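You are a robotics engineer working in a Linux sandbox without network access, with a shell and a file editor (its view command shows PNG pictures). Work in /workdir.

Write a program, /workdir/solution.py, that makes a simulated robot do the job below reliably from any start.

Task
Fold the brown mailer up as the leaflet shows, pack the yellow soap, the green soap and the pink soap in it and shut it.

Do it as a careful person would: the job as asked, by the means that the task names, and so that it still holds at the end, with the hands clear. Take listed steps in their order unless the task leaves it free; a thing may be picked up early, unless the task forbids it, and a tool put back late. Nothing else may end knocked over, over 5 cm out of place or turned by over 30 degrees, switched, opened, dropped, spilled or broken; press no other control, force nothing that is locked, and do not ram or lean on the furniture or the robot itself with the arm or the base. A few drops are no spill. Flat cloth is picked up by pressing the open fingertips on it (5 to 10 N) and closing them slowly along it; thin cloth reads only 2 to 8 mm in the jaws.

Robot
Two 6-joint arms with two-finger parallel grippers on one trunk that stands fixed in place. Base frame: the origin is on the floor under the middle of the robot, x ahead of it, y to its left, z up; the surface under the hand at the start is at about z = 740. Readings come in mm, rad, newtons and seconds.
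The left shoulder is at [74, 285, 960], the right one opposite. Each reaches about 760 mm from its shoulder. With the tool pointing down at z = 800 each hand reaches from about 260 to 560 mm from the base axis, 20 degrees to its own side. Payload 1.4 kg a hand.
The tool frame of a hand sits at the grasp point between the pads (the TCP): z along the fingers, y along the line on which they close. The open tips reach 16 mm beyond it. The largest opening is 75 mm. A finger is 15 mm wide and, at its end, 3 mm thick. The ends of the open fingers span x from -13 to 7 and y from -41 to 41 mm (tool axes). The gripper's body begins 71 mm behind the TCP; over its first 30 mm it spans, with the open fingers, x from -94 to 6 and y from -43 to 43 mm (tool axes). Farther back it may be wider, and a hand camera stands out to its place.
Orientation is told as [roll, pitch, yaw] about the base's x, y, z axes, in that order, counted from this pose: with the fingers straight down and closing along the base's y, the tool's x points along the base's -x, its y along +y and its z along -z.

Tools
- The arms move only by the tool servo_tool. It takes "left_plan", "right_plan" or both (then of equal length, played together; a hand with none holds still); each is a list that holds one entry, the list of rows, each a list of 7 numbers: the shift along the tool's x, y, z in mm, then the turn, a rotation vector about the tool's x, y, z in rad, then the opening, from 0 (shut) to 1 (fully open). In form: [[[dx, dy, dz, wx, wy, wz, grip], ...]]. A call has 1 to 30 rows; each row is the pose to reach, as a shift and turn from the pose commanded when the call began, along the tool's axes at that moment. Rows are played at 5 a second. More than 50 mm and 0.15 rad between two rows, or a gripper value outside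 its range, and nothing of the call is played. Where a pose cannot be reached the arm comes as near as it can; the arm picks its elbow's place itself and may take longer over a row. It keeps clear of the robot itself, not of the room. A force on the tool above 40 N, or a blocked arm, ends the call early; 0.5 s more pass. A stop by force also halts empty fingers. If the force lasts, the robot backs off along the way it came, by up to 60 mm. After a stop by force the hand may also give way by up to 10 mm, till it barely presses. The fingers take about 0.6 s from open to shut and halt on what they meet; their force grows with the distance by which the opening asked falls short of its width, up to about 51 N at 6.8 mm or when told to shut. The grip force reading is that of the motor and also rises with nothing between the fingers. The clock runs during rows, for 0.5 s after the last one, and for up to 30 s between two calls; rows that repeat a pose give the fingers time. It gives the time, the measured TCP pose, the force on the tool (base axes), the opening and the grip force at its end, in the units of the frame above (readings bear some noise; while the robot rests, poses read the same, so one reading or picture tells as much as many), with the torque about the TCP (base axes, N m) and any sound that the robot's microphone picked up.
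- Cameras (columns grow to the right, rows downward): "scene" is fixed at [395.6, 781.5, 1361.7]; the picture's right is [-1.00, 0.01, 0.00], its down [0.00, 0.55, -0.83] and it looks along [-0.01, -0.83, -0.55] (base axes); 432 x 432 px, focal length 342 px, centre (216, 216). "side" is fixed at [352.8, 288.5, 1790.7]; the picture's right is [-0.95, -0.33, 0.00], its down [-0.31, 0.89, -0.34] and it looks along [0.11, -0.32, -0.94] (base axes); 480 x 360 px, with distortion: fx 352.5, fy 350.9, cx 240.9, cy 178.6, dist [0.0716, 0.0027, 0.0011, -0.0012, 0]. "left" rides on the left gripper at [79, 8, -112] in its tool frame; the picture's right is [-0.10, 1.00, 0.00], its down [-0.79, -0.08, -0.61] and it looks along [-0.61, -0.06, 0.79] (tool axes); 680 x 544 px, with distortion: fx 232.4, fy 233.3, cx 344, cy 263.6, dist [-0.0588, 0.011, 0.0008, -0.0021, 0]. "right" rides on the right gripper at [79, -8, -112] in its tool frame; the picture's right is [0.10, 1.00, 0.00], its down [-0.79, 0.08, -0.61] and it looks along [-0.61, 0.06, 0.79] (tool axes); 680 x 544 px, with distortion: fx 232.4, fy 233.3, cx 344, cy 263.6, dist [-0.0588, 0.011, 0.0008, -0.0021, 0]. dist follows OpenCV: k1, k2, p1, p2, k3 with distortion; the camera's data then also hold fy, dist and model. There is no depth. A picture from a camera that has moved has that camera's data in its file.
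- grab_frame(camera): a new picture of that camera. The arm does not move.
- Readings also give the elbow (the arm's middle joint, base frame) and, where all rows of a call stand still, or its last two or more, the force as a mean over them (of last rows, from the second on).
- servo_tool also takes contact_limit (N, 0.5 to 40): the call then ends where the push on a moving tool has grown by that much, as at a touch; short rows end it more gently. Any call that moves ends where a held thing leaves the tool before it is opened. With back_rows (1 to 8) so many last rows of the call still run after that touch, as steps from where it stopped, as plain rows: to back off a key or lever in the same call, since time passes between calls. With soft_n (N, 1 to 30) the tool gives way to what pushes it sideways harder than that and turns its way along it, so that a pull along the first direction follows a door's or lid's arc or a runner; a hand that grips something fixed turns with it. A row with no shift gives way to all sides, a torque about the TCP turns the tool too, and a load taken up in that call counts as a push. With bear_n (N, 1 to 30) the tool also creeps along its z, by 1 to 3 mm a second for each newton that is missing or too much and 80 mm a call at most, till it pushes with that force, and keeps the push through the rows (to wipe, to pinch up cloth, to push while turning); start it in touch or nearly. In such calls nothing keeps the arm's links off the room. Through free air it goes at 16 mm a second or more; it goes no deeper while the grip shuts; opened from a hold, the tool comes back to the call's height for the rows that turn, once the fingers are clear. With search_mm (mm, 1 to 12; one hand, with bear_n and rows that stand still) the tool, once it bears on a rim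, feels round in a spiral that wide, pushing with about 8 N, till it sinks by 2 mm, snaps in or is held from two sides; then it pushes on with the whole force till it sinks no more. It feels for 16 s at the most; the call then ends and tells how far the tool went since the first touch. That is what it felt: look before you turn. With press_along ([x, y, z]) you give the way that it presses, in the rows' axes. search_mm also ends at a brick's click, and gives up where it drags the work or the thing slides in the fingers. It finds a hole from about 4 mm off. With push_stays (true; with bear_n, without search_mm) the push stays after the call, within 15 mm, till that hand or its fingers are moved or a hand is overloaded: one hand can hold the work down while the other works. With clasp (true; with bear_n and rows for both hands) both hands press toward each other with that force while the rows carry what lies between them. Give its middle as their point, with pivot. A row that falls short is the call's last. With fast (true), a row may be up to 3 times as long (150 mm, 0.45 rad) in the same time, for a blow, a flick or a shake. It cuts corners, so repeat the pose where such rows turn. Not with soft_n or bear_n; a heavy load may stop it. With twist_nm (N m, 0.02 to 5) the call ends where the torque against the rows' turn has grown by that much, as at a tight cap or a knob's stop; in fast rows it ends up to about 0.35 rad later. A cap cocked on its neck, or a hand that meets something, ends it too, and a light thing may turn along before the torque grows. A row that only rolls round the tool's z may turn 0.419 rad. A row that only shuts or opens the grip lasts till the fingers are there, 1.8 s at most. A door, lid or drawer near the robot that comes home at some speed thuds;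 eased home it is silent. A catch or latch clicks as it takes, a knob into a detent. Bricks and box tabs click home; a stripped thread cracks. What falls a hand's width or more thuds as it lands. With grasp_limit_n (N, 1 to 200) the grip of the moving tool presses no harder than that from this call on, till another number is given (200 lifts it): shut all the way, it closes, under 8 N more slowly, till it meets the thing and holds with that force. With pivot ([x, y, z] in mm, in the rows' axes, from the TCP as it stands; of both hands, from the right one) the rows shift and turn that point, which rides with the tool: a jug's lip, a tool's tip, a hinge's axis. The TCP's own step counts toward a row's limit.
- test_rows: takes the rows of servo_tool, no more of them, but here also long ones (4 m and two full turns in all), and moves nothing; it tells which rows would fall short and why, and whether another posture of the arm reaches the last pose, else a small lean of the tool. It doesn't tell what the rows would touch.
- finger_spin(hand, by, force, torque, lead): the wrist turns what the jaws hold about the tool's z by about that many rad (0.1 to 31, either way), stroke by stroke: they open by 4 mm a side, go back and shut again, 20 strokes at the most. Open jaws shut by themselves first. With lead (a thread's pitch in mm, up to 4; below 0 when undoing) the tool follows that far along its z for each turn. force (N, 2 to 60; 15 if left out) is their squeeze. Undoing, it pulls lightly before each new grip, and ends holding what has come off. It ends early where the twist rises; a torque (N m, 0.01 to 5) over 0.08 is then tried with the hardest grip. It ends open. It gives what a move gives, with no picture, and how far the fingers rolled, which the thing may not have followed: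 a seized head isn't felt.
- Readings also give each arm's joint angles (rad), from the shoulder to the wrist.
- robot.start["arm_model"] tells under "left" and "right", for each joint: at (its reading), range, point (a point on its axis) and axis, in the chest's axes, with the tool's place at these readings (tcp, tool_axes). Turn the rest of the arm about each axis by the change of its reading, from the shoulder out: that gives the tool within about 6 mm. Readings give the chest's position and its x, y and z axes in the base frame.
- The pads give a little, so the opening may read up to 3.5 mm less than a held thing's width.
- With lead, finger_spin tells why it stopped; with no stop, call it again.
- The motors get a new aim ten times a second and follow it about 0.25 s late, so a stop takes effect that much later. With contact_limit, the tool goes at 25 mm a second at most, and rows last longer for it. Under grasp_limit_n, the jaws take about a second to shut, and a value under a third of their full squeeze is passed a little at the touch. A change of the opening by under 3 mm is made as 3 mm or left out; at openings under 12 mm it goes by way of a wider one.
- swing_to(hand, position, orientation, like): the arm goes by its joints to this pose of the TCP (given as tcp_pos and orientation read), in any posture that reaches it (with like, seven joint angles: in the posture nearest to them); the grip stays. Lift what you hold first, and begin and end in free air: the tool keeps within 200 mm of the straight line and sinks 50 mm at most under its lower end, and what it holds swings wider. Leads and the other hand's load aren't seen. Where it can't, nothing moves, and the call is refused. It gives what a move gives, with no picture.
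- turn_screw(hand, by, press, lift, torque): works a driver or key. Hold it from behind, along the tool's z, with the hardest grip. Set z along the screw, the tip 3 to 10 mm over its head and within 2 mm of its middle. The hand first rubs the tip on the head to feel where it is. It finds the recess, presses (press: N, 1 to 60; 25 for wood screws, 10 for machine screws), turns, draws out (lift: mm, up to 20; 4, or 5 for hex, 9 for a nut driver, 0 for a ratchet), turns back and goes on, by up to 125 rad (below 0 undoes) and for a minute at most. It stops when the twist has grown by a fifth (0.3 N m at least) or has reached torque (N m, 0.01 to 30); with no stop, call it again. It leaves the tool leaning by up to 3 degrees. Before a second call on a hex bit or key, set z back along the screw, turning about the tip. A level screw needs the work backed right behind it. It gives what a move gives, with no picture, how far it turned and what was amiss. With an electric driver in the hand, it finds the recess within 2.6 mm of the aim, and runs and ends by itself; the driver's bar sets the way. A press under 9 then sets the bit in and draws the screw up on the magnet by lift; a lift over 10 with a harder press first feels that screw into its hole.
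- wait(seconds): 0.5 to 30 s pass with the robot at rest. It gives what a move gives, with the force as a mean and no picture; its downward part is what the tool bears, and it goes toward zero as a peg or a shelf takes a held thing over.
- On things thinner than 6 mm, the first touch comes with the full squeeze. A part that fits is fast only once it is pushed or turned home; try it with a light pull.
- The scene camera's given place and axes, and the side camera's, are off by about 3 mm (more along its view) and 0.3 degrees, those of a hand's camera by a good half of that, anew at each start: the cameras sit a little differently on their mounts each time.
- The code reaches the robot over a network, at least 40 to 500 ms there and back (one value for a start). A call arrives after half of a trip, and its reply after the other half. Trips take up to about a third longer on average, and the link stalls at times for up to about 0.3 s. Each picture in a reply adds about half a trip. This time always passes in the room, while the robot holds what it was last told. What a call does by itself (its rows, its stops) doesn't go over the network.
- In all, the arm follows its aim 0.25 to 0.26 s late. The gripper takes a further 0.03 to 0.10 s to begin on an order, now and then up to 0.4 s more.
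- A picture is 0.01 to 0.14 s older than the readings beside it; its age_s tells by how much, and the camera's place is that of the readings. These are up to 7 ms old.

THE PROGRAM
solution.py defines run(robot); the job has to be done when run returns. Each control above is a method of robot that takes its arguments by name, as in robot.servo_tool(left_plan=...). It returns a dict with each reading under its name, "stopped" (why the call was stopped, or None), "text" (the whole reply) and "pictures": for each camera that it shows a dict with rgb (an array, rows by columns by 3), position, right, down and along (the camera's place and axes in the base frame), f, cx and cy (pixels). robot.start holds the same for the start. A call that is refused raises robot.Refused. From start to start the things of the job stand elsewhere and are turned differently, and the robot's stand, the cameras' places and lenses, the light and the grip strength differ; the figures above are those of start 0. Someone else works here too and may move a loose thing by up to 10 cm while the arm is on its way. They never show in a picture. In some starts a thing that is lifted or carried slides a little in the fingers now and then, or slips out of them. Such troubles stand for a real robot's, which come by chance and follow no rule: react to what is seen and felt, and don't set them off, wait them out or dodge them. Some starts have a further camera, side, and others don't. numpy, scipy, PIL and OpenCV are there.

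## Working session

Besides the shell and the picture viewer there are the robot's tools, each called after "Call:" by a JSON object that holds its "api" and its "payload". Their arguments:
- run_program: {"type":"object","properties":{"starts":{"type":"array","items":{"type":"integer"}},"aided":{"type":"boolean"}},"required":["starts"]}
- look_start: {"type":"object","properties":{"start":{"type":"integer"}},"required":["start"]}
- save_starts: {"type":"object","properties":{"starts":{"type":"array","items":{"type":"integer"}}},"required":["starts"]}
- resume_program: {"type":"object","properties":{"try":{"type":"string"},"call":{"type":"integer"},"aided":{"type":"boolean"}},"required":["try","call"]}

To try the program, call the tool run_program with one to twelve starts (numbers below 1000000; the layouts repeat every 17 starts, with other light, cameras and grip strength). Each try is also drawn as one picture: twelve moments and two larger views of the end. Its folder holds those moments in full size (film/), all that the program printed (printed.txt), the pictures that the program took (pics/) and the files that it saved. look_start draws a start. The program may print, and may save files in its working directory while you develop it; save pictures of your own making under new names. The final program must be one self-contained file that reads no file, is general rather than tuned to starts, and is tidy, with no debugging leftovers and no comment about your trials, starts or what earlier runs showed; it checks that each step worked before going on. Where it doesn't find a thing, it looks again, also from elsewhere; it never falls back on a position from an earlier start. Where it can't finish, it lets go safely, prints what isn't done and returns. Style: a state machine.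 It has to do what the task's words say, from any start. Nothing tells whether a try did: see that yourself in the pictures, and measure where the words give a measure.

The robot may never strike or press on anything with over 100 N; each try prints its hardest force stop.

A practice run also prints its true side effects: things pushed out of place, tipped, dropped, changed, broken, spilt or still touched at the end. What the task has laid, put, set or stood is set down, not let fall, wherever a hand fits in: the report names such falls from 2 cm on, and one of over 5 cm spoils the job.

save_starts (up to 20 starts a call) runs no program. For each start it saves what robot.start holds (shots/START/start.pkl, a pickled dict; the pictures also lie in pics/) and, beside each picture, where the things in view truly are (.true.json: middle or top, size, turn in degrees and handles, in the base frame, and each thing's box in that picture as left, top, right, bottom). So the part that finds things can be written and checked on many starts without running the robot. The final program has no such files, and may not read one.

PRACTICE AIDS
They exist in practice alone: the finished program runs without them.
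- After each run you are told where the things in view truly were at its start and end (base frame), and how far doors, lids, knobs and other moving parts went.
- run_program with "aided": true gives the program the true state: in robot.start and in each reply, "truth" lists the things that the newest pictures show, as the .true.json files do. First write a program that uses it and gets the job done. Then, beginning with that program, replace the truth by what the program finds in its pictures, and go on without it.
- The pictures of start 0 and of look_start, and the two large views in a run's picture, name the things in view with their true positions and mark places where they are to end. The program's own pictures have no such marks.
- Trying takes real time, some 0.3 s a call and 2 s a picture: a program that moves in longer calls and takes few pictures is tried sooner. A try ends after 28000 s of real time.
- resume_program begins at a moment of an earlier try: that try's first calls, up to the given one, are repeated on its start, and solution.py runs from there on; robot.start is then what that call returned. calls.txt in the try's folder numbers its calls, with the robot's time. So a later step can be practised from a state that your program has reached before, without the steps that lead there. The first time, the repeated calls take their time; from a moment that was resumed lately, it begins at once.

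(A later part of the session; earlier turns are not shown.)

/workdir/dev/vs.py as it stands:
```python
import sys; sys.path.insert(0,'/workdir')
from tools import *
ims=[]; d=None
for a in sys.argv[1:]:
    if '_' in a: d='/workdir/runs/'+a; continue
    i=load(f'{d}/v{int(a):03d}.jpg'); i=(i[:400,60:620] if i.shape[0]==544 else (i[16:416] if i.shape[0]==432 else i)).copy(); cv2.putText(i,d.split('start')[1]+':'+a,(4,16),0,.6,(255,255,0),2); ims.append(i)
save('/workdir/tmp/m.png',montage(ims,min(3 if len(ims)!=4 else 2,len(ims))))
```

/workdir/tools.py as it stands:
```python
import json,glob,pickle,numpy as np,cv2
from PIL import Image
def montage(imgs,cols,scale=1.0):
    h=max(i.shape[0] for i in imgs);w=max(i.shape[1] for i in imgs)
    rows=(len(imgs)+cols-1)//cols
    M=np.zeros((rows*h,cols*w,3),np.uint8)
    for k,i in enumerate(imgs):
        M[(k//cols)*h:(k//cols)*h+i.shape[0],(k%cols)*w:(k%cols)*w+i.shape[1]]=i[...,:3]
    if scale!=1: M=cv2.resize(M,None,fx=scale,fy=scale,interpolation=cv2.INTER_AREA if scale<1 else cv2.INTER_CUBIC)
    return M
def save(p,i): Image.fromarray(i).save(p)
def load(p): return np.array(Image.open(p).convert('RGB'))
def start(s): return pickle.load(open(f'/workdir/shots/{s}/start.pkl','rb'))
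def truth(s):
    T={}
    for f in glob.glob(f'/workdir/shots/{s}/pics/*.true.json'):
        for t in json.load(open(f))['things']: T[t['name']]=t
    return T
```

View /workdir/tmp/m.png

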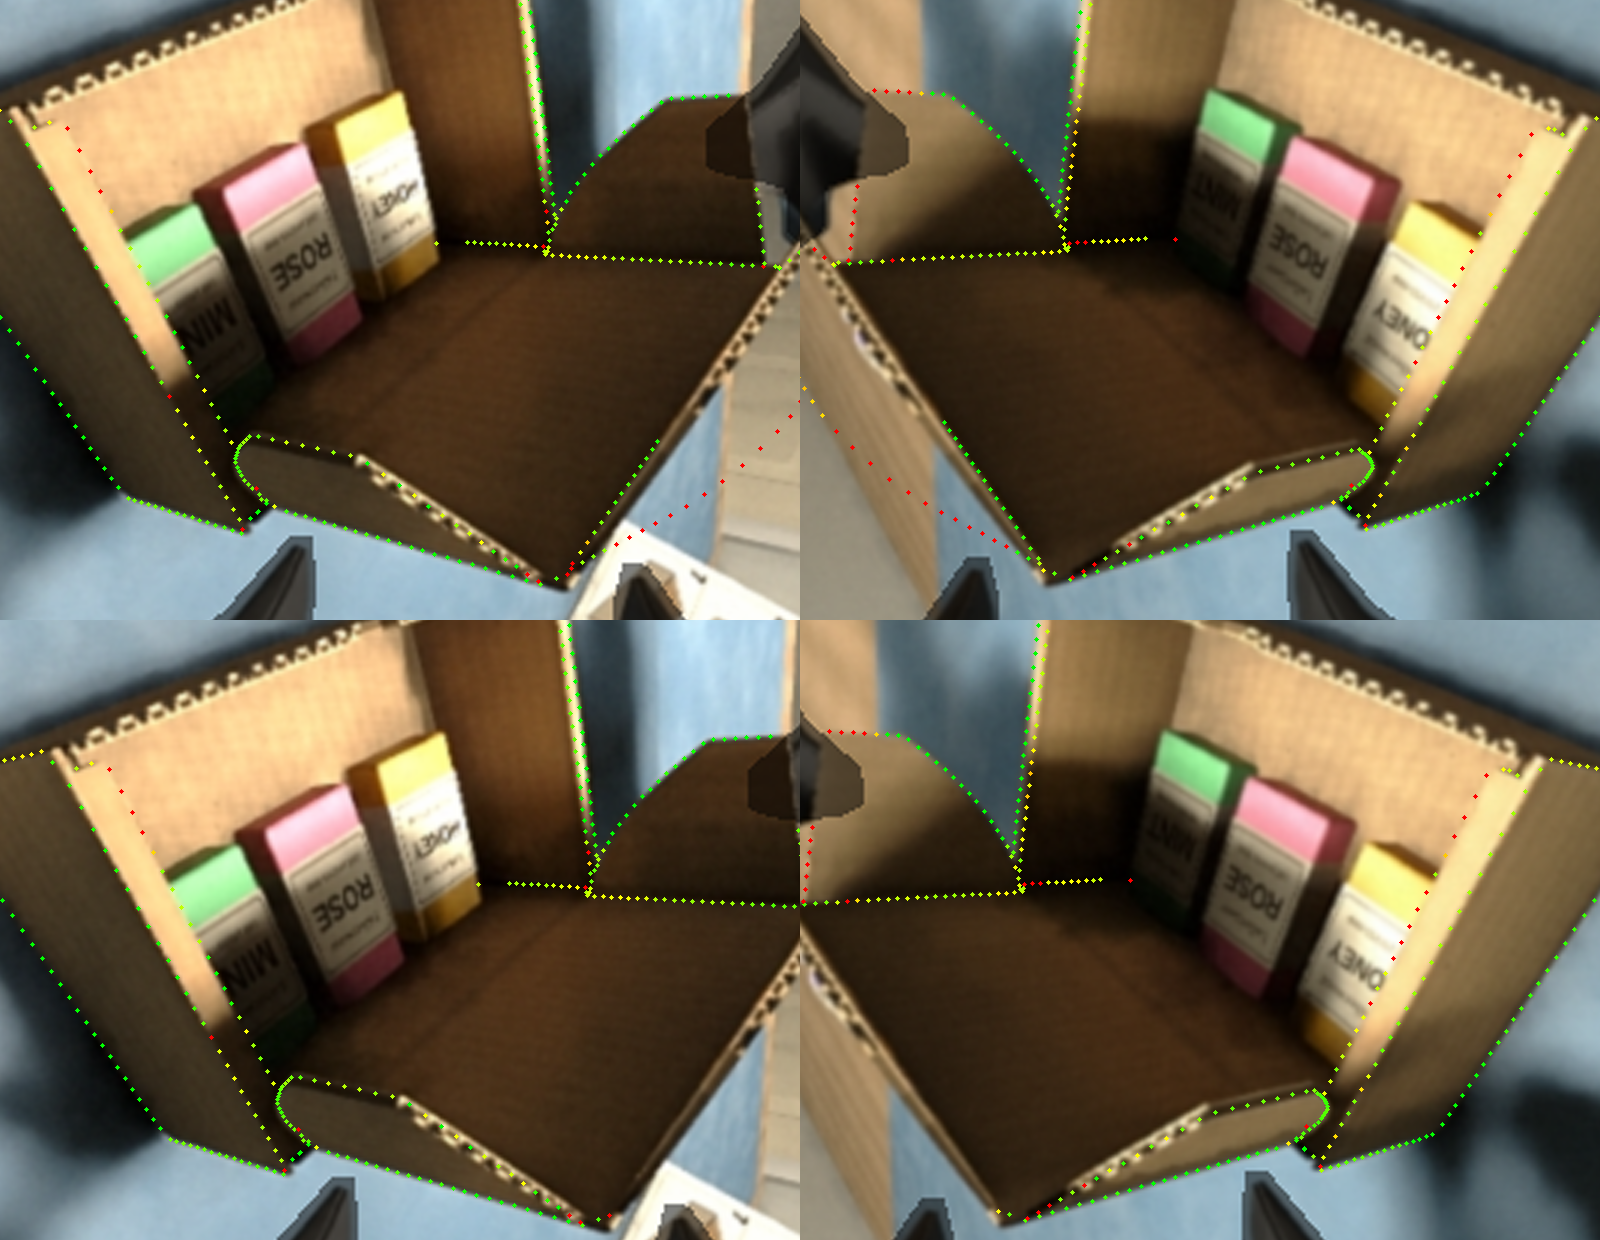

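```bash
cd /workdir; grep -A16 "== SIDE_WALL \[1\] call 181" runs/119_start1009/log.txt | cut -c1-210; echo; grep -h "^  survey" runs/11[689]_start*/log.txt | grep -o " ag[0-9]*/[0-9]*" | tr -d 'ag ' | tr '/' '\n' | sort -n | head -30 | tr '\n' ' '; echo; grep -h "^  [a-z_]* *v[0-9]" runs/11[689]_start*/log.txt | grep -v survey | sed -E 's/^  ([a-z_]+).* ag([0-9]+).*/\2 \1/' | sort -n | head -16 | tr '\n' ';'; python3 dev/vs.py 119_start1009 54 57
```

```text
== SIDE_WALL [1] call 181 t=332
  hold_back_wall  v53 L[97 61 72] lag2 jump2 ag79 st2 box(389,13,-91) front=84
  hold_back_wall  v54 L[96 38 39] lag3 jump3 ag54 st4 box(389,11,-91) back=84 beL=90~94
  roll_side_wall  v55 R[248  -3  47] lag2 jump6 ag67 st2 box(389,11,-91)
  roll_side_wall  v56 R[163   4  86] lag3 jump9 ag66 st0 box(377,9,-90) back=50 feL=94~89
  roll_side_wall  v57 R[85 -4 59] lag1 jump6 ag51 st4 box(377,9,-91) oR=0~93 tR=0~61
  !! TROUBLE Trouble('the tabs did not click') [1699]
== RECOVER [] call 217 t=406
     > 222 left hand out of reach, approached as far as the arm can: row 1 (row 1: the arm would meet the robot's body; short by 6.0 mm and 0.0 rad)
     > 223 left hand out of reach, approached as far as the arm can: row 1 (row 1: the arm would meet the robot's body; short by 4.0 mm and 0.0 rad)
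  survey  v58 R[157 -28 170] lag1 jump6 v59 L[164 -25 170] lag2 jump5 ag71/72 st29 box(376,10,-90) feL=94 beL=88 feR=89 beR=90 tR=0~-7 iR=0~16
== SIDE_WALL [1] call 228 t=418
  hold_back_wall  v60 L[95 58 73] lag2 jump2 ag76 st4 box(376,10,-90)
  hold_back_wall  v61 L[96 39 38] lag2 jump3 ag53 st2 box(386,13,-90) back=82
  roll_side_wall  v62 R[252  -2  44] lag4 jump5 ag67 st2 box(386,13,-90) tR=0~-8 iR=0~10
  roll_side_wall  v63 R[169 -15  84] lag2 jump7 ag53 st3 box(391,12,-89) oR=65 tR=6 iR=6
  roll_side_wall  v64 R[ 83 -10  59] lag2 jump2 ag61 st2 box(391,13,-89) feR=93 beR=93 oR=91 tR=70 iR=11~16

31 32 32 32 32 32 33 33 33 33 54 55 55 55 55 55 55 55 55 55 55 56 56 56 56 56 56 56 56 56 
32 put_tuck_in;32 put_tuck_in;33 put_tuck_in;33 put_tuck_in;39 hold_back_wall;42 hold_back_wall;42 hold_back_wall;44 hold_back_wall;44 hold_back_wall;44 hold_back_wall;45 put_wings_in;46 roll_side_wall;47 hold_back_wall;47 roll_side_wall;48 roll_side_wall;48 roll_side_wall;
```

View /workdir/tmp/m.png

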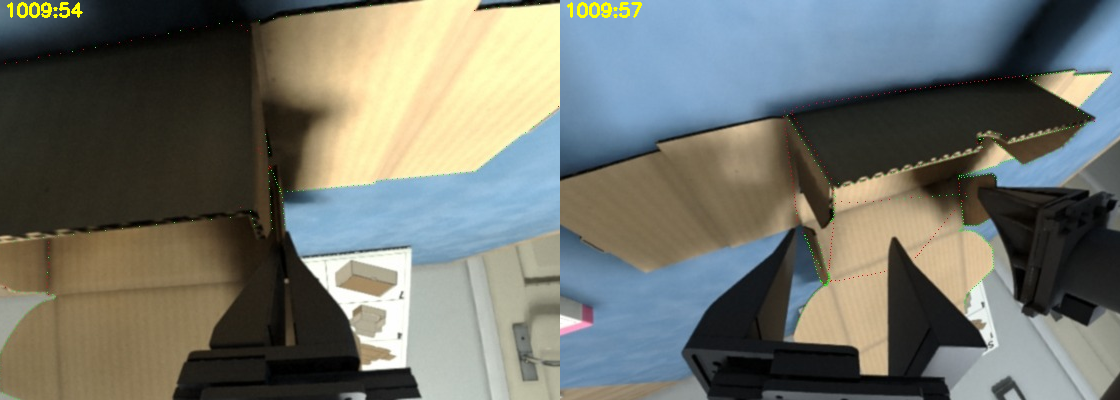

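```bash
cd /workdir && wc -l src/*.py && cat src/p3_sight.py
```

```text
  237 src/p1_geometry.py
  119 src/p2_mailer.py
  544 src/p3_sight.py
  238 src/p4_motion.py
  114 src/p5_poses.py
  703 src/p6_job.py
 1955 total
# ---------------------------------------------------------------------------------------- pictures

SOAP_SIZE = vec(42, 64, 17)
SOAP_CORNERS = np.array([(x, y, z) for x in (-0.5, 0.5) for y in (-0.5, 0.5) for z in (0, 1)]) * SOAP_SIZE
# Each soap's range of hues, its least saturation, and that where the picture is overexposed.
SOAP_HUES = {'yellow': (24, 75, 0.28, 0.18), 'green': (80, 175, 0.17, 0.07), 'pink': (292, 376, 0.15, 0.035)}


class View:
    """A picture and its camera. `place` is the camera's pose, and `side` names the hand that carries it."""

    def __init__(self, picture, side=None):
        self.side = side
        self.place = pose(orthonormal(np.array([picture[k] for k in ('right', 'down', 'along')]).T), picture['position'])
        self.focal = vec(picture['f'], picture.get('fy', picture['f']))
        self.centre = vec(picture['cx'], picture['cy'])
        self.lens = np.array(picture.get('dist', np.zeros(5)), float)
        self.colour = cv2.GaussianBlur(picture['rgb'].astype(np.float32), (0, 0), 0.6)
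        self.hidden = np.zeros(self.colour.shape[:2], np.uint8)
        red, green, blue = np.moveaxis(self.colour, 2, 0)
        self.hue, saturation, value = np.moveaxis(cv2.cvtColor(self.colour / 255, cv2.COLOR_RGB2HSV), 2, 0)
        self.saturation = saturation * (value > 0.1)
        total = red + blue + 12
        self.mat = (blue - red > 0.07 * total) & (green - blue < 0.03 * total)
        self.card = (self.hue > 15) & (self.hue < 62) & (self.saturation > 0.2)
        self.pale = (saturation < 0.45) & (value > 0.1) & ~self.mat

    @property
    def eye(self):
        return self.place[:3, 3]

    def coloured(self, name):
        """The saturation where the picture has a soap's hue, and where that is enough for the soap."""
        low, high, *least = SOAP_HUES[name]
        tint = self.saturation * ((self.hue - low) % 360 < high - low) * (self.hidden == 0)
        return tint, tint > np.interp(self.colour.max(2), (238, 250), least)

    def depth(self, points):
        return (points - self.eye) @ self.place[:3, 2]

    def project(self, points):
        seen = (points - self.eye) @ self.place[:3, :3]
        x, y = np.moveaxis(seen[..., :2] / np.maximum(seen[..., 2:], 1e-3), -1, 0)
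        k1, k2, p1, p2, k3 = self.lens
        r2 = np.minimum(x * x + y * y, 9)
        k = 1 + r2 * (k1 + r2 * (k2 + r2 * k3))
        bent = [x * k + 2 * p1 * x * y + p2 * (r2 + 2 * x * x), y * k + p1 * (r2 + 2 * y * y) + 2 * p2 * x * y]
        return np.stack(bent, -1) * self.focal + self.centre

    def spread_out(self, mask, grid):
        """A mask of the picture as it lies on these points."""
        ahead = self.depth(grid) > 0.45 * norm(grid - self.eye, axis=-1)
        return sample(mask.astype(np.float32), self.project(grid)) * ahead

    def flatten(self, pixels):
        """Pixels as points of the plane one unit in front of the camera."""
        matrix = np.array([(self.focal[0], 0, self.centre[0]), (0, self.focal[1], self.centre[1]), (0, 0, 1)])
        pixels = np.asarray(pixels, float).reshape(-1, 1, 2)
        return cv2.undistortPointsIter(pixels, matrix, self.lens, None, None, (3, 20, 1e-6)).reshape(-1, 2)

    def on_plane(self, pixels, height):
        rays = np.insert(self.flatten(pixels), 2, 1, axis=1) @ self.place[:3, :3].T
        return self.eye + rays * ((height - self.eye[2]) / np.minimum(rays[:, 2:], -0.01))

    def hide(self, solids):
        """Marks what these convex solids cover as not seen."""
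        layer = np.zeros_like(self.hidden)
        for corners in solids:
            corners = corners[self.depth(corners) > 5]
            if len(corners) > 2:
                pixels = np.clip(self.project(corners), -2000, 3000).astype(np.int32)
                cv2.fillConvexPoly(layer, cv2.convexHull(pixels), 1)
        self.hidden |= cv2.dilate(layer, np.ones((5, 5), np.uint8))
        for mask in (self.mat, self.card, self.pale):
            mask &= self.hidden == 0

    def gradient(self, points, normals):
        """How far each point's image moves along its normal for a millimetre along each axis."""
        moved = self.project(points + 0.1 * np.eye(3)[:, None]) - self.project(points)
        return 10 * (moved * normals).sum(2).T

    def normals(self, points, along, out):
        """Where edges lie in the picture, their normals there (toward `out`), and the pixels to a millimetre."""
        pixels = self.project(points)
        tangent = self.project(points + along) - pixels
        scale = norm(tangent, axis=1)
        normals = tangent[:, ::-1] * (1, -1) / np.maximum(scale, 1e-6)[:, None]
        return pixels, normals * np.sign(dots(self.project(points + 0.2 * out) - pixels, normals))[:, None], scale


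def dots(a, b):
    return (a * b).sum(-1)


def sample(image, pixels, outside=0):
    pixels = pixels.astype(np.float32)
    return cv2.remap(image, pixels[..., 0], pixels[..., 1], cv2.INTER_LINEAR, borderValue=outside)


def nominal_mount(side):
    axes = [(0.0977 * side, -0.787, -0.6092), (0.9952, 0.0771 * side, 0.0598 * side), (0, -0.6122, 0.7907)]
    return pose(orthonormal(np.array(axes)), (79, -8 * side, -112))


def find_mount(view, width):
    """The hand camera's pose on its gripper, from the outline of the open fingers; and the share of that seen."""
    outer_z, inner_z = np.arange(12, -45, -4.0), np.arange(10, -22, -4.0)
    outer_y = np.interp(-outer_z, (-12, 8, 12, 44), (2.88, 6.45, 7.25, 20.66))
    inner_x = (-9.2, -12.9, -16.3, -19.1, -21.7, -24.1, -26.5, -29.4)
    edges = []
    for s in (-1, 1):
        y = s * width / 2 - 0.2
        edges += [((6.8, y + s * thick, z), (0, s * slope, 1), (0, s, 0))
                  for z, thick, slope in zip(outer_z, outer_y, np.gradient(outer_y, outer_z))]
        edges += [((x, y, z), (0.8, 0, 1), -EX) for x, z in zip(inner_x, inner_z)]
        edges += [((6.3, y + s * 1.1, 15.4), EY, EZ)] * 2
    points, along, out = np.moveaxis(np.array(edges, float), 1, 0)
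    view.place, shift = nominal_mount(view.side), np.zeros(3)
    for reach in (7, 4, 2):
        pixels, normals, _ = view.normals(points, along / 2, out)
        steps = np.arange(-reach - 2, reach + 2.01, 0.1)
        light = sample(view.colour.sum(2), pixels[:, None] + normals[:, None] * steps[:, None])
        rise = gaussian_filter1d(light, 6, axis=1, order=1)[:, 20:-20] * 10
        offset, clarity = steps[20:-20][rise.argmax(1)], np.clip(rise.max(1) / 40, 0, 1) ** 2
        J, change = -view.gradient(points, normals), np.zeros(3)
        for softness in (3, 2, 1, 0.5, 0.5):
            weight = clarity / (1 + ((offset - J @ change) / softness) ** 2)
            change = np.linalg.solve(J.T * weight @ J + 0.02 * np.eye(3), J.T @ (weight * offset) - 0.02 * shift)
        shift += change
        view.place = shifted(view.place, *change)
    return view.place, weight.mean()


def mesh(xs, ys, z):
    return np.stack(np.meshgrid(xs, ys, [z], indexing='ij'), -1)[:, :, 0]


def mean_under(image, stencil):
    return cv2.filter2D(image, -1, (stencil / stencil.sum()).astype(np.float32), borderType=cv2.BORDER_CONSTANT)


def find_blank(views):
    """The flat blank's pose from any pictures of the table, and how well it fits (1 at best)."""
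    grid = mesh(np.arange(-100, 1000, 4.0), np.arange(-600, 600, 4.0), TABLE + 2)
    card = sum(view.spread_out(view.card, grid) for view in views)
    mat = sum(view.spread_out(view.mat, grid) for view in views)
    card, mat = (card, mat) / np.maximum(card + mat, 1)
    stencil, found = mesh(*[np.arange(-312, 313, 4.0)] * 2, 0), []
    for yaw in range(-180, 180, 4):
        inside = (panel_at(stencil @ turn(EZ, yaw)) != 255).astype(np.float32)
        ring = cv2.dilate(inside, np.ones((9, 9))) - inside
        score = mean_under(card - 2 * mat, inside) + mean_under(mat - card, ring)
        best = np.unravel_index(score.argmax(), score.shape)
        found.append((on_table(*grid[best][:2], yaw), score[best] / 2))
    return max(found, key=lambda item: item[1])


def on_mat(views, x, y, half_x, half_y):
    """The share of the table round (x, y) that some picture shows as bare mat."""
    grid = mesh(x + np.arange(-half_x, half_x + 1, 5), y + np.arange(-half_y, half_y + 1, 5), TABLE)
    return np.max([view.spread_out(view.mat, grid) for view in views], axis=0).mean()


def both_ways(soap):
    return soap, soap @ pose(turn(EZ, 180))


def in_mailer(place, points):
    return (np.abs(apply(inv(place), points)[..., :2]) < (EAR_X, WALL_Y)).all(-1)


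def spot_soap(view, name, place):
    """The likeliest pose for a soap on the mat or in the mailer at `place`, and how well it fits (1 at best).

    A soap is known by its two coloured ends and the pale label between them.
    """
    grid = mesh(np.arange(180, 760, 3.0), np.arange(-560, 560, 3.0), TABLE + SOAP_SIZE[2])
    tint, vivid, pale, mat = (view.spread_out(image, grid) for image in (*view.coloured(name), view.pale, view.mat))
    free = np.maximum(mat, in_mailer(place, grid))
    stencil, found = mesh(*[np.arange(-60, 61, 3.0)] * 2, 0), []
    for yaw in range(-180, 0, 10):
        x, y, _ = np.moveaxis(stencil @ turn(EZ, yaw), -1, 0)
        label, *ends = ((np.abs(x) < 19) & (np.abs(y - at) < half) for at, half in ((0, 17), (-27, 4), (27, 4)))
        score, label_tint = mean_under(pale, label), mean_under(tint, label)
        for end in ends:
            score *= mean_under(vivid, end) * np.clip(2.2 - 2.6 * label_tint / (mean_under(tint, end) + 0.001), 0, 1)
        ring = np.abs(np.maximum(np.abs(x) - 21, np.abs(y) - 32) - 12) < 6
        score = np.cbrt(np.abs(score)) * np.minimum(1, 0.2 + 2 * mean_under(free, ring))
        score *= np.clip(1.1 - 3 * mean_under(mat, label), 0, 1)
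        best = np.unravel_index(score.argmax(), score.shape)
        found.append((on_table(*grid[best][:2], yaw, TABLE), score[best]))
    return max(found, key=lambda item: item[1])


def fit_soap(view, guess):
    """A soap's pose (origin under its middle, y pointing away), from where its outline meets the mat."""
    near = np.zeros_like(view.hidden)
    cv2.fillConvexPoly(near, cv2.convexHull(view.project(apply(guess, SOAP_CORNERS * (1.3, 1.2, 1.2))).astype(np.int32)), 1)
    body = cv2.morphologyEx((~view.mat).astype(np.uint8), cv2.MORPH_OPEN, np.ones((3, 3))) & near
    rims = cv2.findContours(body, cv2.RETR_EXTERNAL, cv2.CHAIN_APPROX_NONE)[0]
    rim = max(rims, key=len, default=np.zeros((0, 1, 2), int))[:, 0]
    rim = rim[cv2.dilate(view.mat.astype(np.uint8), np.ones((3, 3)))[rim[:, 1], rim[:, 0]] > 0]
    if len(rim) < 20:
        return guess
    flat, distance, to_camera = view.flatten(rim[::1 + len(rim) // 100]), norm(guess[:3, 3] - view.eye), inv(view.place)

    def place(x):
        return pose(rotv(vec(x[4], x[5], 0) * 0.02) @ rotv(EZ * x[2] * 0.02) @ guess[:3, :3], guess[:3, 3] + x[[0, 1, 3]])

    def misfit(x):
        corners = apply(to_camera @ place(x), SOAP_CORNERS)
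        sides = ConvexHull(corners[:, :2] / corners[:, 2:]).equations
        doubt = (5, 5, 5, 3, 0.5, 0.5) if view.side else (5, 5, 5, 0.1, 0.02, 0.02)
        return np.r_[(flat @ sides[:, :2].T + sides[:, 2]).max(1) * distance, x / doubt]

    soap = place(least_squares(misfit, np.zeros(6), loss='soft_l1', max_nfev=30).x)
    return max(both_ways(soap), key=lambda way: way[0, 1])


def find_soaps(view, names, place, least=0.8):
    """The poses of those of the named soaps that a picture shows."""
    spots = {name: spot_soap(view, name, place) for name in names}
    return {name: fit_soap(view, guess) for name, (guess, fit) in spots.items() if fit > least}


# ------------------------------------------------------------------------------ following the mailer

Edges = namedtuple('Edges', 'panel point pixel normal offset weight')
SCORE = attrgetter('score')


def likeliest(favourite, others, lead=0):
    """The best-scored of these models; another has to beat the favourite by more than `lead`."""
    return max(favourite, *others, key=lambda model: model.score + lead * (model is favourite))


def visible_rim(view, frames, shown):
    """Of the rim samples in `shown`, those that a camera should see: cut edges, and creases that are bent.

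    Returns their panels, places, pixels, normals and scales, whether card lies beyond them, and
    whether the picture is sure to get darker across them.
    """
    own, other = frames[RIM_PANEL], frames[RIM_NEXT]
    point = np.einsum('nij,nj->ni', own[:, :3, :3], RIM_POINT) + own[:, :3, 3]
    out, onward = (np.einsum('nij,nj->ni', frame[:, :3, :3], RIM_OUT) for frame in (own, other))
    along, distance = np.cross(own[:, :3, 2], out), norm(view.eye - point, axis=1)
    sight = (view.eye - point) / distance[:, None]
    facing, other_facing = dots(own[:, :3, 2], sight), dots(other[:, :3, 2], sight)
    face, other_face = own[:, :3, 2] * np.sign(facing)[:, None], other[:, :3, 2] * np.sign(other_facing)[:, None]
    crease, bend = RIM_NEXT != RIM_PANEL, dots(out, onward)
    outline = crease & (facing * other_facing < 0)
    in_front = outline & (dots(onward, face) > 0)  # the panel beyond the crease hides this one
    face[in_front], facing[in_front], out[in_front] = other_face[in_front], other_facing[in_front], -onward[in_front]
    both_seen, brow = crease & ~outline, np.cross(along, sight)
    brow *= (np.sign(dots(brow, out)) / np.maximum(norm(brow, axis=1), 0.01))[:, None]
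    mitre = (face + other_face) / np.clip(1 + dots(face, other_face), 1, 2)[:, None]
    point = point + HALF * np.where(outline[:, None], brow, np.where(both_seen[:, None], mitre, face))

    def hits(points):
        t = cast(frames, view.eye, points)
        t[RIM_PANEL, np.arange(len(points))] = t[RIM_NEXT, np.arange(len(points))] = np.inf
        return t.min(0)

    pixel, normal, scale = view.normals(point, along, out)
    good = shown & (hits(point) > 1 - 1 / distance) & (np.abs(facing) > 0.12) & (scale > 0.12)
    good &= (view.depth(point) > 0.4 * distance) & (pixel > 3).all(1) & (pixel + 4 < view.hidden.shape[::-1]).all(1)
    good &= ~crease | np.where(outline, bend < cos(12), (bend < cos(30)) & (np.abs(other_facing) > 0.2) & (RIM_PANEL != 0))
    on_card = np.isfinite(hits(point + 5 * out)) | both_seen | ((RIM_PANEL == 0) & ~crease)
    cut_shows = ~crease & (dots(out, sight) * view.focal[0] / distance * 2 * HALF > 0.8) & (face[:, 2] > out[:, 2])
    return [a[good] for a in (RIM_PANEL, point, pixel, normal, scale, on_card, cut_shows)]


def find_edges(view, frames, shown, reach):
    """For each visible edge of the model, the four likeliest edges of the picture within `reach` pixels."""
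    panel, point, pixel, normal, scale, on_card, cut_shows = visible_rim(view, frames, shown)
    if not len(panel):
        return Edges(panel, point, pixel, normal, np.zeros((0, 4)), np.zeros((0, 4)))
    steps = np.arange(-reach - 4, reach + 4.01, 0.5)
    line = pixel[:, None] + normal[:, None] * steps[:, None]
    aside = (normal[:, ::-1] * (-1, 1) * np.clip(scale, 0.6, 2)[:, None])[:, None]
    colour = sum(sample(view.colour, line + k * aside) for k in (-1, 0, 1)) / 3
    red, blue = colour[..., 0], colour[..., 2]
    warmth = (red - blue) / (red + blue + 20)
    level = np.maximum(red[:, 3:-13], red[:, 13:-3]) + 25
    drop, chill, glare = (-2 * gaussian_filter1d(tone, 1.2, axis=1, order=1)[:, 8:-8] / level
                          for tone in (red - 0.35 * blue, 0.55 * (red - blue), -blue))
    beyond = np.minimum(warmth[:, 13:-3], warmth[:, 16:])
    to_mat = np.clip((0.02 - beyond) / 0.08, 0, 1)
    to_pale = np.clip((warmth[:, 3:-13] - beyond - 0.04) / 0.08, 0, 1) * (1 - to_mat)
    score = np.where(on_card[:, None], np.where(cut_shows[:, None], drop, 0.7 * np.abs(drop)),
                     np.maximum(np.maximum(drop, chill) * (0.4 + 1.6 * to_mat), 0.4 * glare * to_pale))
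    score = score * np.clip((warmth[:, 3:-13] - 0.03) / 0.08, 0, 1)
    free = cv2.dilate(sample(view.hidden, line, 1), np.ones((1, 9)))[:, 8:-8] == 0
    peak = np.zeros_like(free)
    peak[:, 1:-1] = (score[:, 1:-1] >= score[:, :-2]) & (score[:, 1:-1] > score[:, 2:])
    score = np.sqrt(np.clip(score / 0.15, 0, 1)) * (free & peak & (score > 0.02))
    best, seen = np.argsort(-score, axis=1)[:, :4], free[:, free.shape[1] // 2]
    return Edges(*(a[seen] for a in (panel, point, pixel, normal, steps[8:-8][best], np.take_along_axis(score, best, 1))))


def cover(view, frames):
    """How much card and how much mat a picture shows where the model has card, in cells of 4 by 4 pixels."""
    mask = np.zeros(view.hidden[::4, ::4].shape, np.uint8)
    for frame, outline in zip(frames, OUTLINE):
        corners = apply(frame, outline)
        corners = corners[view.depth(corners) > 0.3 * norm(corners - view.eye, axis=1)]
        if len(corners) > 2:
            cv2.fillPoly(mask, [np.round(view.project(corners) * 4).astype(np.int32)], 1, shift=4)
    mask = cv2.erode(mask, np.ones((2, 2))) > 0
    return view.card[::4, ::4][mask].sum(), view.mat[::4, ::4][mask].sum()


class Model:
    """What is known of the mailer and of the hands' true places, with its covariance.

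    The state holds the mailer's place and its turn about x, y and z, the creases' angles, and for each
    arm two errors of its readings: one that stays (an offset at each joint, and a shift of the whole arm),
    and one that comes and goes as the arm moves (a shift and a turn in the tool's frame).
    """

    CREASES = slice(6, 6 + COUNT)
    STEADY = {RIGHT: np.arange(9) + 6 + COUNT, LEFT: np.arange(9) + 15 + COUNT}
    PASSING = {RIGHT: np.arange(6) + 24 + COUNT, LEFT: np.arange(6) + 30 + COUNT}
    STEADY_SD, PASSING_SD = vec(0.6, 0.6, 0.9, 3.5, 3, 3.5, 4, 4, 4), vec(2, 2, 1.6, 0.6, 0.6, 0.5)

    def __init__(self, place):
        self.state = np.zeros(36 + COUNT)
        self.spread = np.diag(np.r_[np.ones(6 + COUNT), [*self.STEADY_SD] * 2, [*self.PASSING_SD] * 2] ** 2)
        for side in BOTH:  # in mid reach, the shift about cancels what the offsets do to the fingertips
            tie = np.eye(len(self.state))
            moves = arm_rates(side, pose(TOOL_DOWN, (400, -200 * side, 820)), np.zeros(3))[0]
            tie[np.ix_(self.STEADY[side][6:], self.STEADY[side][:6])] = -rad(moves.T)
            self.spread = tie @ self.spread @ tie.T
        self.first_spread = self.spread.copy()
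        self.shown = np.ones(len(RIM_POINT), bool)
        self.locked = {}
        self.at_rest = np.zeros(COUNT)  # the creases' angles when the hands were last clear
        self.agreement, self.score, self.strain = {}, 0.0, 0.0
        self.put(place, 5, 2)
        self.loosen(0, 0.5)

    def copy(self):
        return copy.deepcopy(self)

    @property
    def place(self):
        return pose(rotv(rad(vec(*self.state[3:5], 0))) @ turn(EZ, self.state[5]), self.state[:3])

    @property
    def frames(self):
        return panel_frames(self.place, self.state[self.CREASES])

    def angle(self, name):
        return self.state[6 + INDEX[name]]

    def doubt(self, name):
        return np.sqrt(self.spread[6 + INDEX[name], 6 + INDEX[name]])

    def errors(self, side):
        steady, passing = self.state[self.STEADY[side]], self.state[self.PASSING[side]]
        return pose(None, steady[6:]), rad(steady[:6]), pose(rotv(rad(passing[3:])), passing[:3])

    def truly(self, side, reading):
        """Where a tool truly is that reads this pose."""
        shift, offsets, passing = self.errors(side)
        return shift @ arm_bent(side, reading, offsets) @ passing

    def as_read(self, side, T):
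        """What a tool reads that is truly at this pose."""
        shift, offsets, passing = self.errors(side)
        return arm_bent(side, inv(shift) @ T @ inv(passing), -offsets)

    def reset(self, index, value, sd):
        self.state[index], self.spread[index], self.spread[:, index] = value, 0, 0
        self.spread[index, index] = np.square(sd)

    def expect(self, name, angle, sd=6):
        self.reset(6 + INDEX[name], angle, sd)

    def put(self, place, shift_sd, turn_sd):
        self.reset([0, 1, 5], (*place[:2, 3], yaw_of(place)), (shift_sd, shift_sd, turn_sd))

    def lock(self, side):
        """A side wall has clicked home: its creases stay as they are, and its ears are out of sight."""
        self.locked |= {'floor': 0, 'front': 90, 'back': 90, ('front_ear', side): 91, ('back_ear', side): 91,
                        ('outer', side): 89.6, ('top', side): 81.5, ('inner', side): 98.5}
        for ear in (INDEX['front_ear', side], INDEX['back_ear', side]):
            self.shown &= (RIM_PANEL != ear) & (RIM_NEXT != ear)
        self.loosen(0, 0.5)

    def cover_floor(self):
        """Soaps hide the foot of the walls from within."""
        self.shown &= ((RIM_PANEL != 0) | (RIM_NEXT != 0)) & (np.abs(RIM_POINT[:, 0]) < 212)

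    def hand_moved(self, side, amount):
        """The passing error fades, and a new one takes its place; `amount` is about 1 for a long move."""
        index, kept = self.PASSING[side], np.exp(-amount)
        self.state[index] *= kept
        self.spread[index] *= kept
        self.spread[:, index] *= kept
        self.spread[index, index] += (1 - kept ** 2) * self.PASSING_SD ** 2

    def loosen(self, slid, tipped):
        """Allows for what may have happened since the last look: a slide in mm, and a tilt in degrees."""
        index = [0, 1, 5]
        self.spread[index, index] += vec(slid, slid, 0.4 * slid) ** 2
        self.reset([2, 3, 4], (TABLE + HALF, 0, 0), (1.2 * tipped, tipped, tipped))
        index = np.arange(7, 6 + COUNT)
        self.spread[index, index] += np.clip(36 - self.spread[index, index], 0, 2.25)
        for name, angle in self.locked.items():
            self.expect(name, angle, 1)
        if self.angle('floor') < 8:
            self.expect('floor', 0, 1e-3)
        for side in BOTH:
            self.hand_moved(side, 0.02)
            self.unlearn(side, 0.004)

    def unlearn(self, side, share):
        """Doubts a hand's steady error again, by this share of the doubt that there was at first."""
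        block = np.ix_(self.STEADY[side], self.STEADY[side])
        self.spread[block] += share * self.first_spread[block]

    def aim(self, view):
        """Puts a hand's camera where the model has it."""
        view.place = self.truly(view.side, view.reading) @ view.mount

    def jacobian(self, view, frames, edges):
        """How the edges move across the picture, in pixels for a unit of each part of the state."""
        pull, J = view.gradient(edges.point, edges.normal), np.zeros((len(edges.point), len(self.state)))
        axes = np.einsum('kij,kj->ki', frames[:, :3, :3], AXIS)
        pivots = np.einsum('kij,kj->ki', frames[:, :3, :3], PIVOT) + frames[:, :3, 3]
        hand = self.truly(view.side, view.reading)
        moves, turns = arm_rates(view.side, view.reading, np.zeros(3))
        twist = np.cross(edges.point - hand[:3, 3], pull)
        J[:, :3], J[:, 3:6] = pull, rad(np.cross(edges.point - self.state[:3], pull))
        J[:, self.CREASES] = rad(dots(np.cross(edges.point[:, None] - pivots, pull[:, None]), axes)) * MOVES[edges.panel]
        J[:, self.STEADY[view.side]] = -np.hstack([rad(pull @ moves.T + twist @ turns.T), pull])
        J[:, self.PASSING[view.side]] = -np.hstack([pull @ hand[:3, :3], rad(twist) @ hand[:3, :3]])
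        return J

    def fitted(self, views, reaches, start=None):
        """The model after these pictures: fitted to their edges from `start`, within ever fewer pixels."""
        new, certainty = self.copy(), np.linalg.inv(self.spread)
        new.state = (self.state if start is None else start).copy()
        for reach in reaches:
            frames, rows = new.frames, []
            for view in views:
                new.aim(view)
                edges = find_edges(view, frames, self.shown, reach)
                rows.append((new.jacobian(view, frames, edges), edges.offset, edges.weight))
            J, offset, weight = (np.vstack(part) for part in zip(*rows))
            change = np.zeros(len(self.state))
            for width in np.geomspace(0.7 * reach, max(0.8, 0.2 * reach), 6):
                likeness = weight * np.exp(-0.5 * ((offset - (J @ change)[:, None]) / width) ** 2)
                share = weight * likeness / (likeness.sum(1, keepdims=True) + 0.15) / max(4, width ** 2)
                new.spread = np.linalg.inv(J.T * share.sum(1) @ J + certainty)
                change = new.spread @ (J.T @ dots(share, offset) + certainty @ (self.state - new.state))
            new.state += change
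        new.judge(views)
        strain = new.state - self.state
        new.strain = strain @ certainty @ strain
        new.score -= 0.5 * new.strain
        return new

    def judge(self, views):
        """Scores the model against pictures, by its edges and by the card and the mat under its outline."""
        frames, self.agreement, self.score = self.frames, {}, 0.0
        for view in views:
            self.aim(view)
            edges = find_edges(view, frames, self.shown, 3)
            found, sought = (edges.weight * (np.abs(edges.offset) <= 1.5)).max(1, initial=0).sum(), len(edges.panel)
            card, mat = cover(view, frames)
            self.score += found - 0.35 * sought + (card - 2 * mat) / 35
            self.agreement[view.side] = found / (sought + 10) - 2 * mat / (card + mat + 1)

    def updated(self, views):
        """The best fit to these pictures, tried from several places and from several angles of each doubtful crease."""
        def tried(start, prior=self):
            return prior.fitted(views, (10, 6, 4, 3), start)

        def bent(model, name, angle):
            return np.where(np.arange(len(model.state)) == 6 + INDEX[name], angle, model.state)

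        best = likeliest(self.fitted(views, (24, 16, 10, 6, 4, 3)), map(tried, [self.state, *self.around((0, 1, 5), 1.6)]))
        doubtful = [name for name in INDEX if self.doubt(name) > 8]
        for name in doubtful:
            step = 6 if name in ('back', 'lid') else 14
            for angle in self.angle(name) + np.arange(-2.2 * self.doubt(name), 2.2 * self.doubt(name), step):
                if -30 < angle < 175 and abs(angle - best.angle(name)) > step / 2:
                    best = likeliest(best, [tried(bent(best, name, angle))])
        best = likeliest(best, [tried(best.state)])
        for name in doubtful:  # a crease may have stayed as it was
            unmoved, angle = self.copy(), self.at_rest[INDEX[name]]
            unmoved.expect(name, angle)
            if abs(angle - best.angle(name)) > 20:
                best = likeliest(best, [tried(bent(best, name, angle), unmoved)], 8)
        return best

    def around(self, index, times):
        """The states that lie so many standard deviations to either side, in each of these parts."""
        return [self.state + k * self.spread[i] / np.sqrt(self.spread[i, i]) for i in index for k in (-times, times)]

    def strayed(self, views, side):
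        """The best fit to these pictures if one hand may be unusually far from its reading."""
        wide, index = self.copy(), self.PASSING[side]
        wide.spread[index, index] += (5 * self.PASSING_SD) ** 2
        wide.unlearn(side, 0.3)
        return max((wide.fitted(views, (24, 16, 10, 6, 4, 3), start) for start in wide.around(index[:5], 2)), key=SCORE)

    def with_creases(self, angles, sd):
        """A copy in which the creases that are not locked are expected at these angles."""
        new = self.copy()
        for name in INDEX.keys() - self.locked.keys():
            new.expect(name, angles[INDEX[name]], sd)
        return new

    def refound(self, views):
        """The best fit to these pictures if a step has failed: it may have done nothing, or toppled the blank."""
        guesses = [self.at_rest]
        if not self.locked and self.at_rest[INDEX['back']] > 25:
            guesses += [np.r_[floor, self.at_rest[1:]] for floor in (0, self.at_rest[INDEX['back']])]
        best = max(self, *(self.with_creases(angles, 6).moved(views) for angles in np.unique(guesses, axis=0)), key=SCORE)
        return max(best, best.with_creases(best.state[self.CREASES], 25).updated(views), key=SCORE)

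    def moved(self, views):
        """The best fit to these pictures if the mailer may have been moved by as much as 12 cm."""
        for view in views:
            self.aim(view)
        frames, centre = inv(self.place) @ self.frames, self.state[[0, 1, 5]]

        def covered(spot):
            return sum(np.dot(cover(view, on_table(*spot) @ frames), (1, -1)) for view in views)

        spots = [centre + (x, y, yaw) for x in range(-120, 121, 30) for y in range(-120, 121, 30) for yaw in (-24, 0, 24)]
        fits = []
        for spot in sorted(spots, key=covered)[-3:]:
            for size in (1, 1, 0.5, 0.5, 0.25, 0.25):
                spot = max([spot, *(spot + size * np.vstack([np.eye(3), -np.eye(3)]) * (16, 16, 9))], key=covered)
            moved = self.copy()
            moved.put(on_table(*spot), 10, 5)
            fits.append(moved.updated(views))
        return max(fits, key=SCORE)
```

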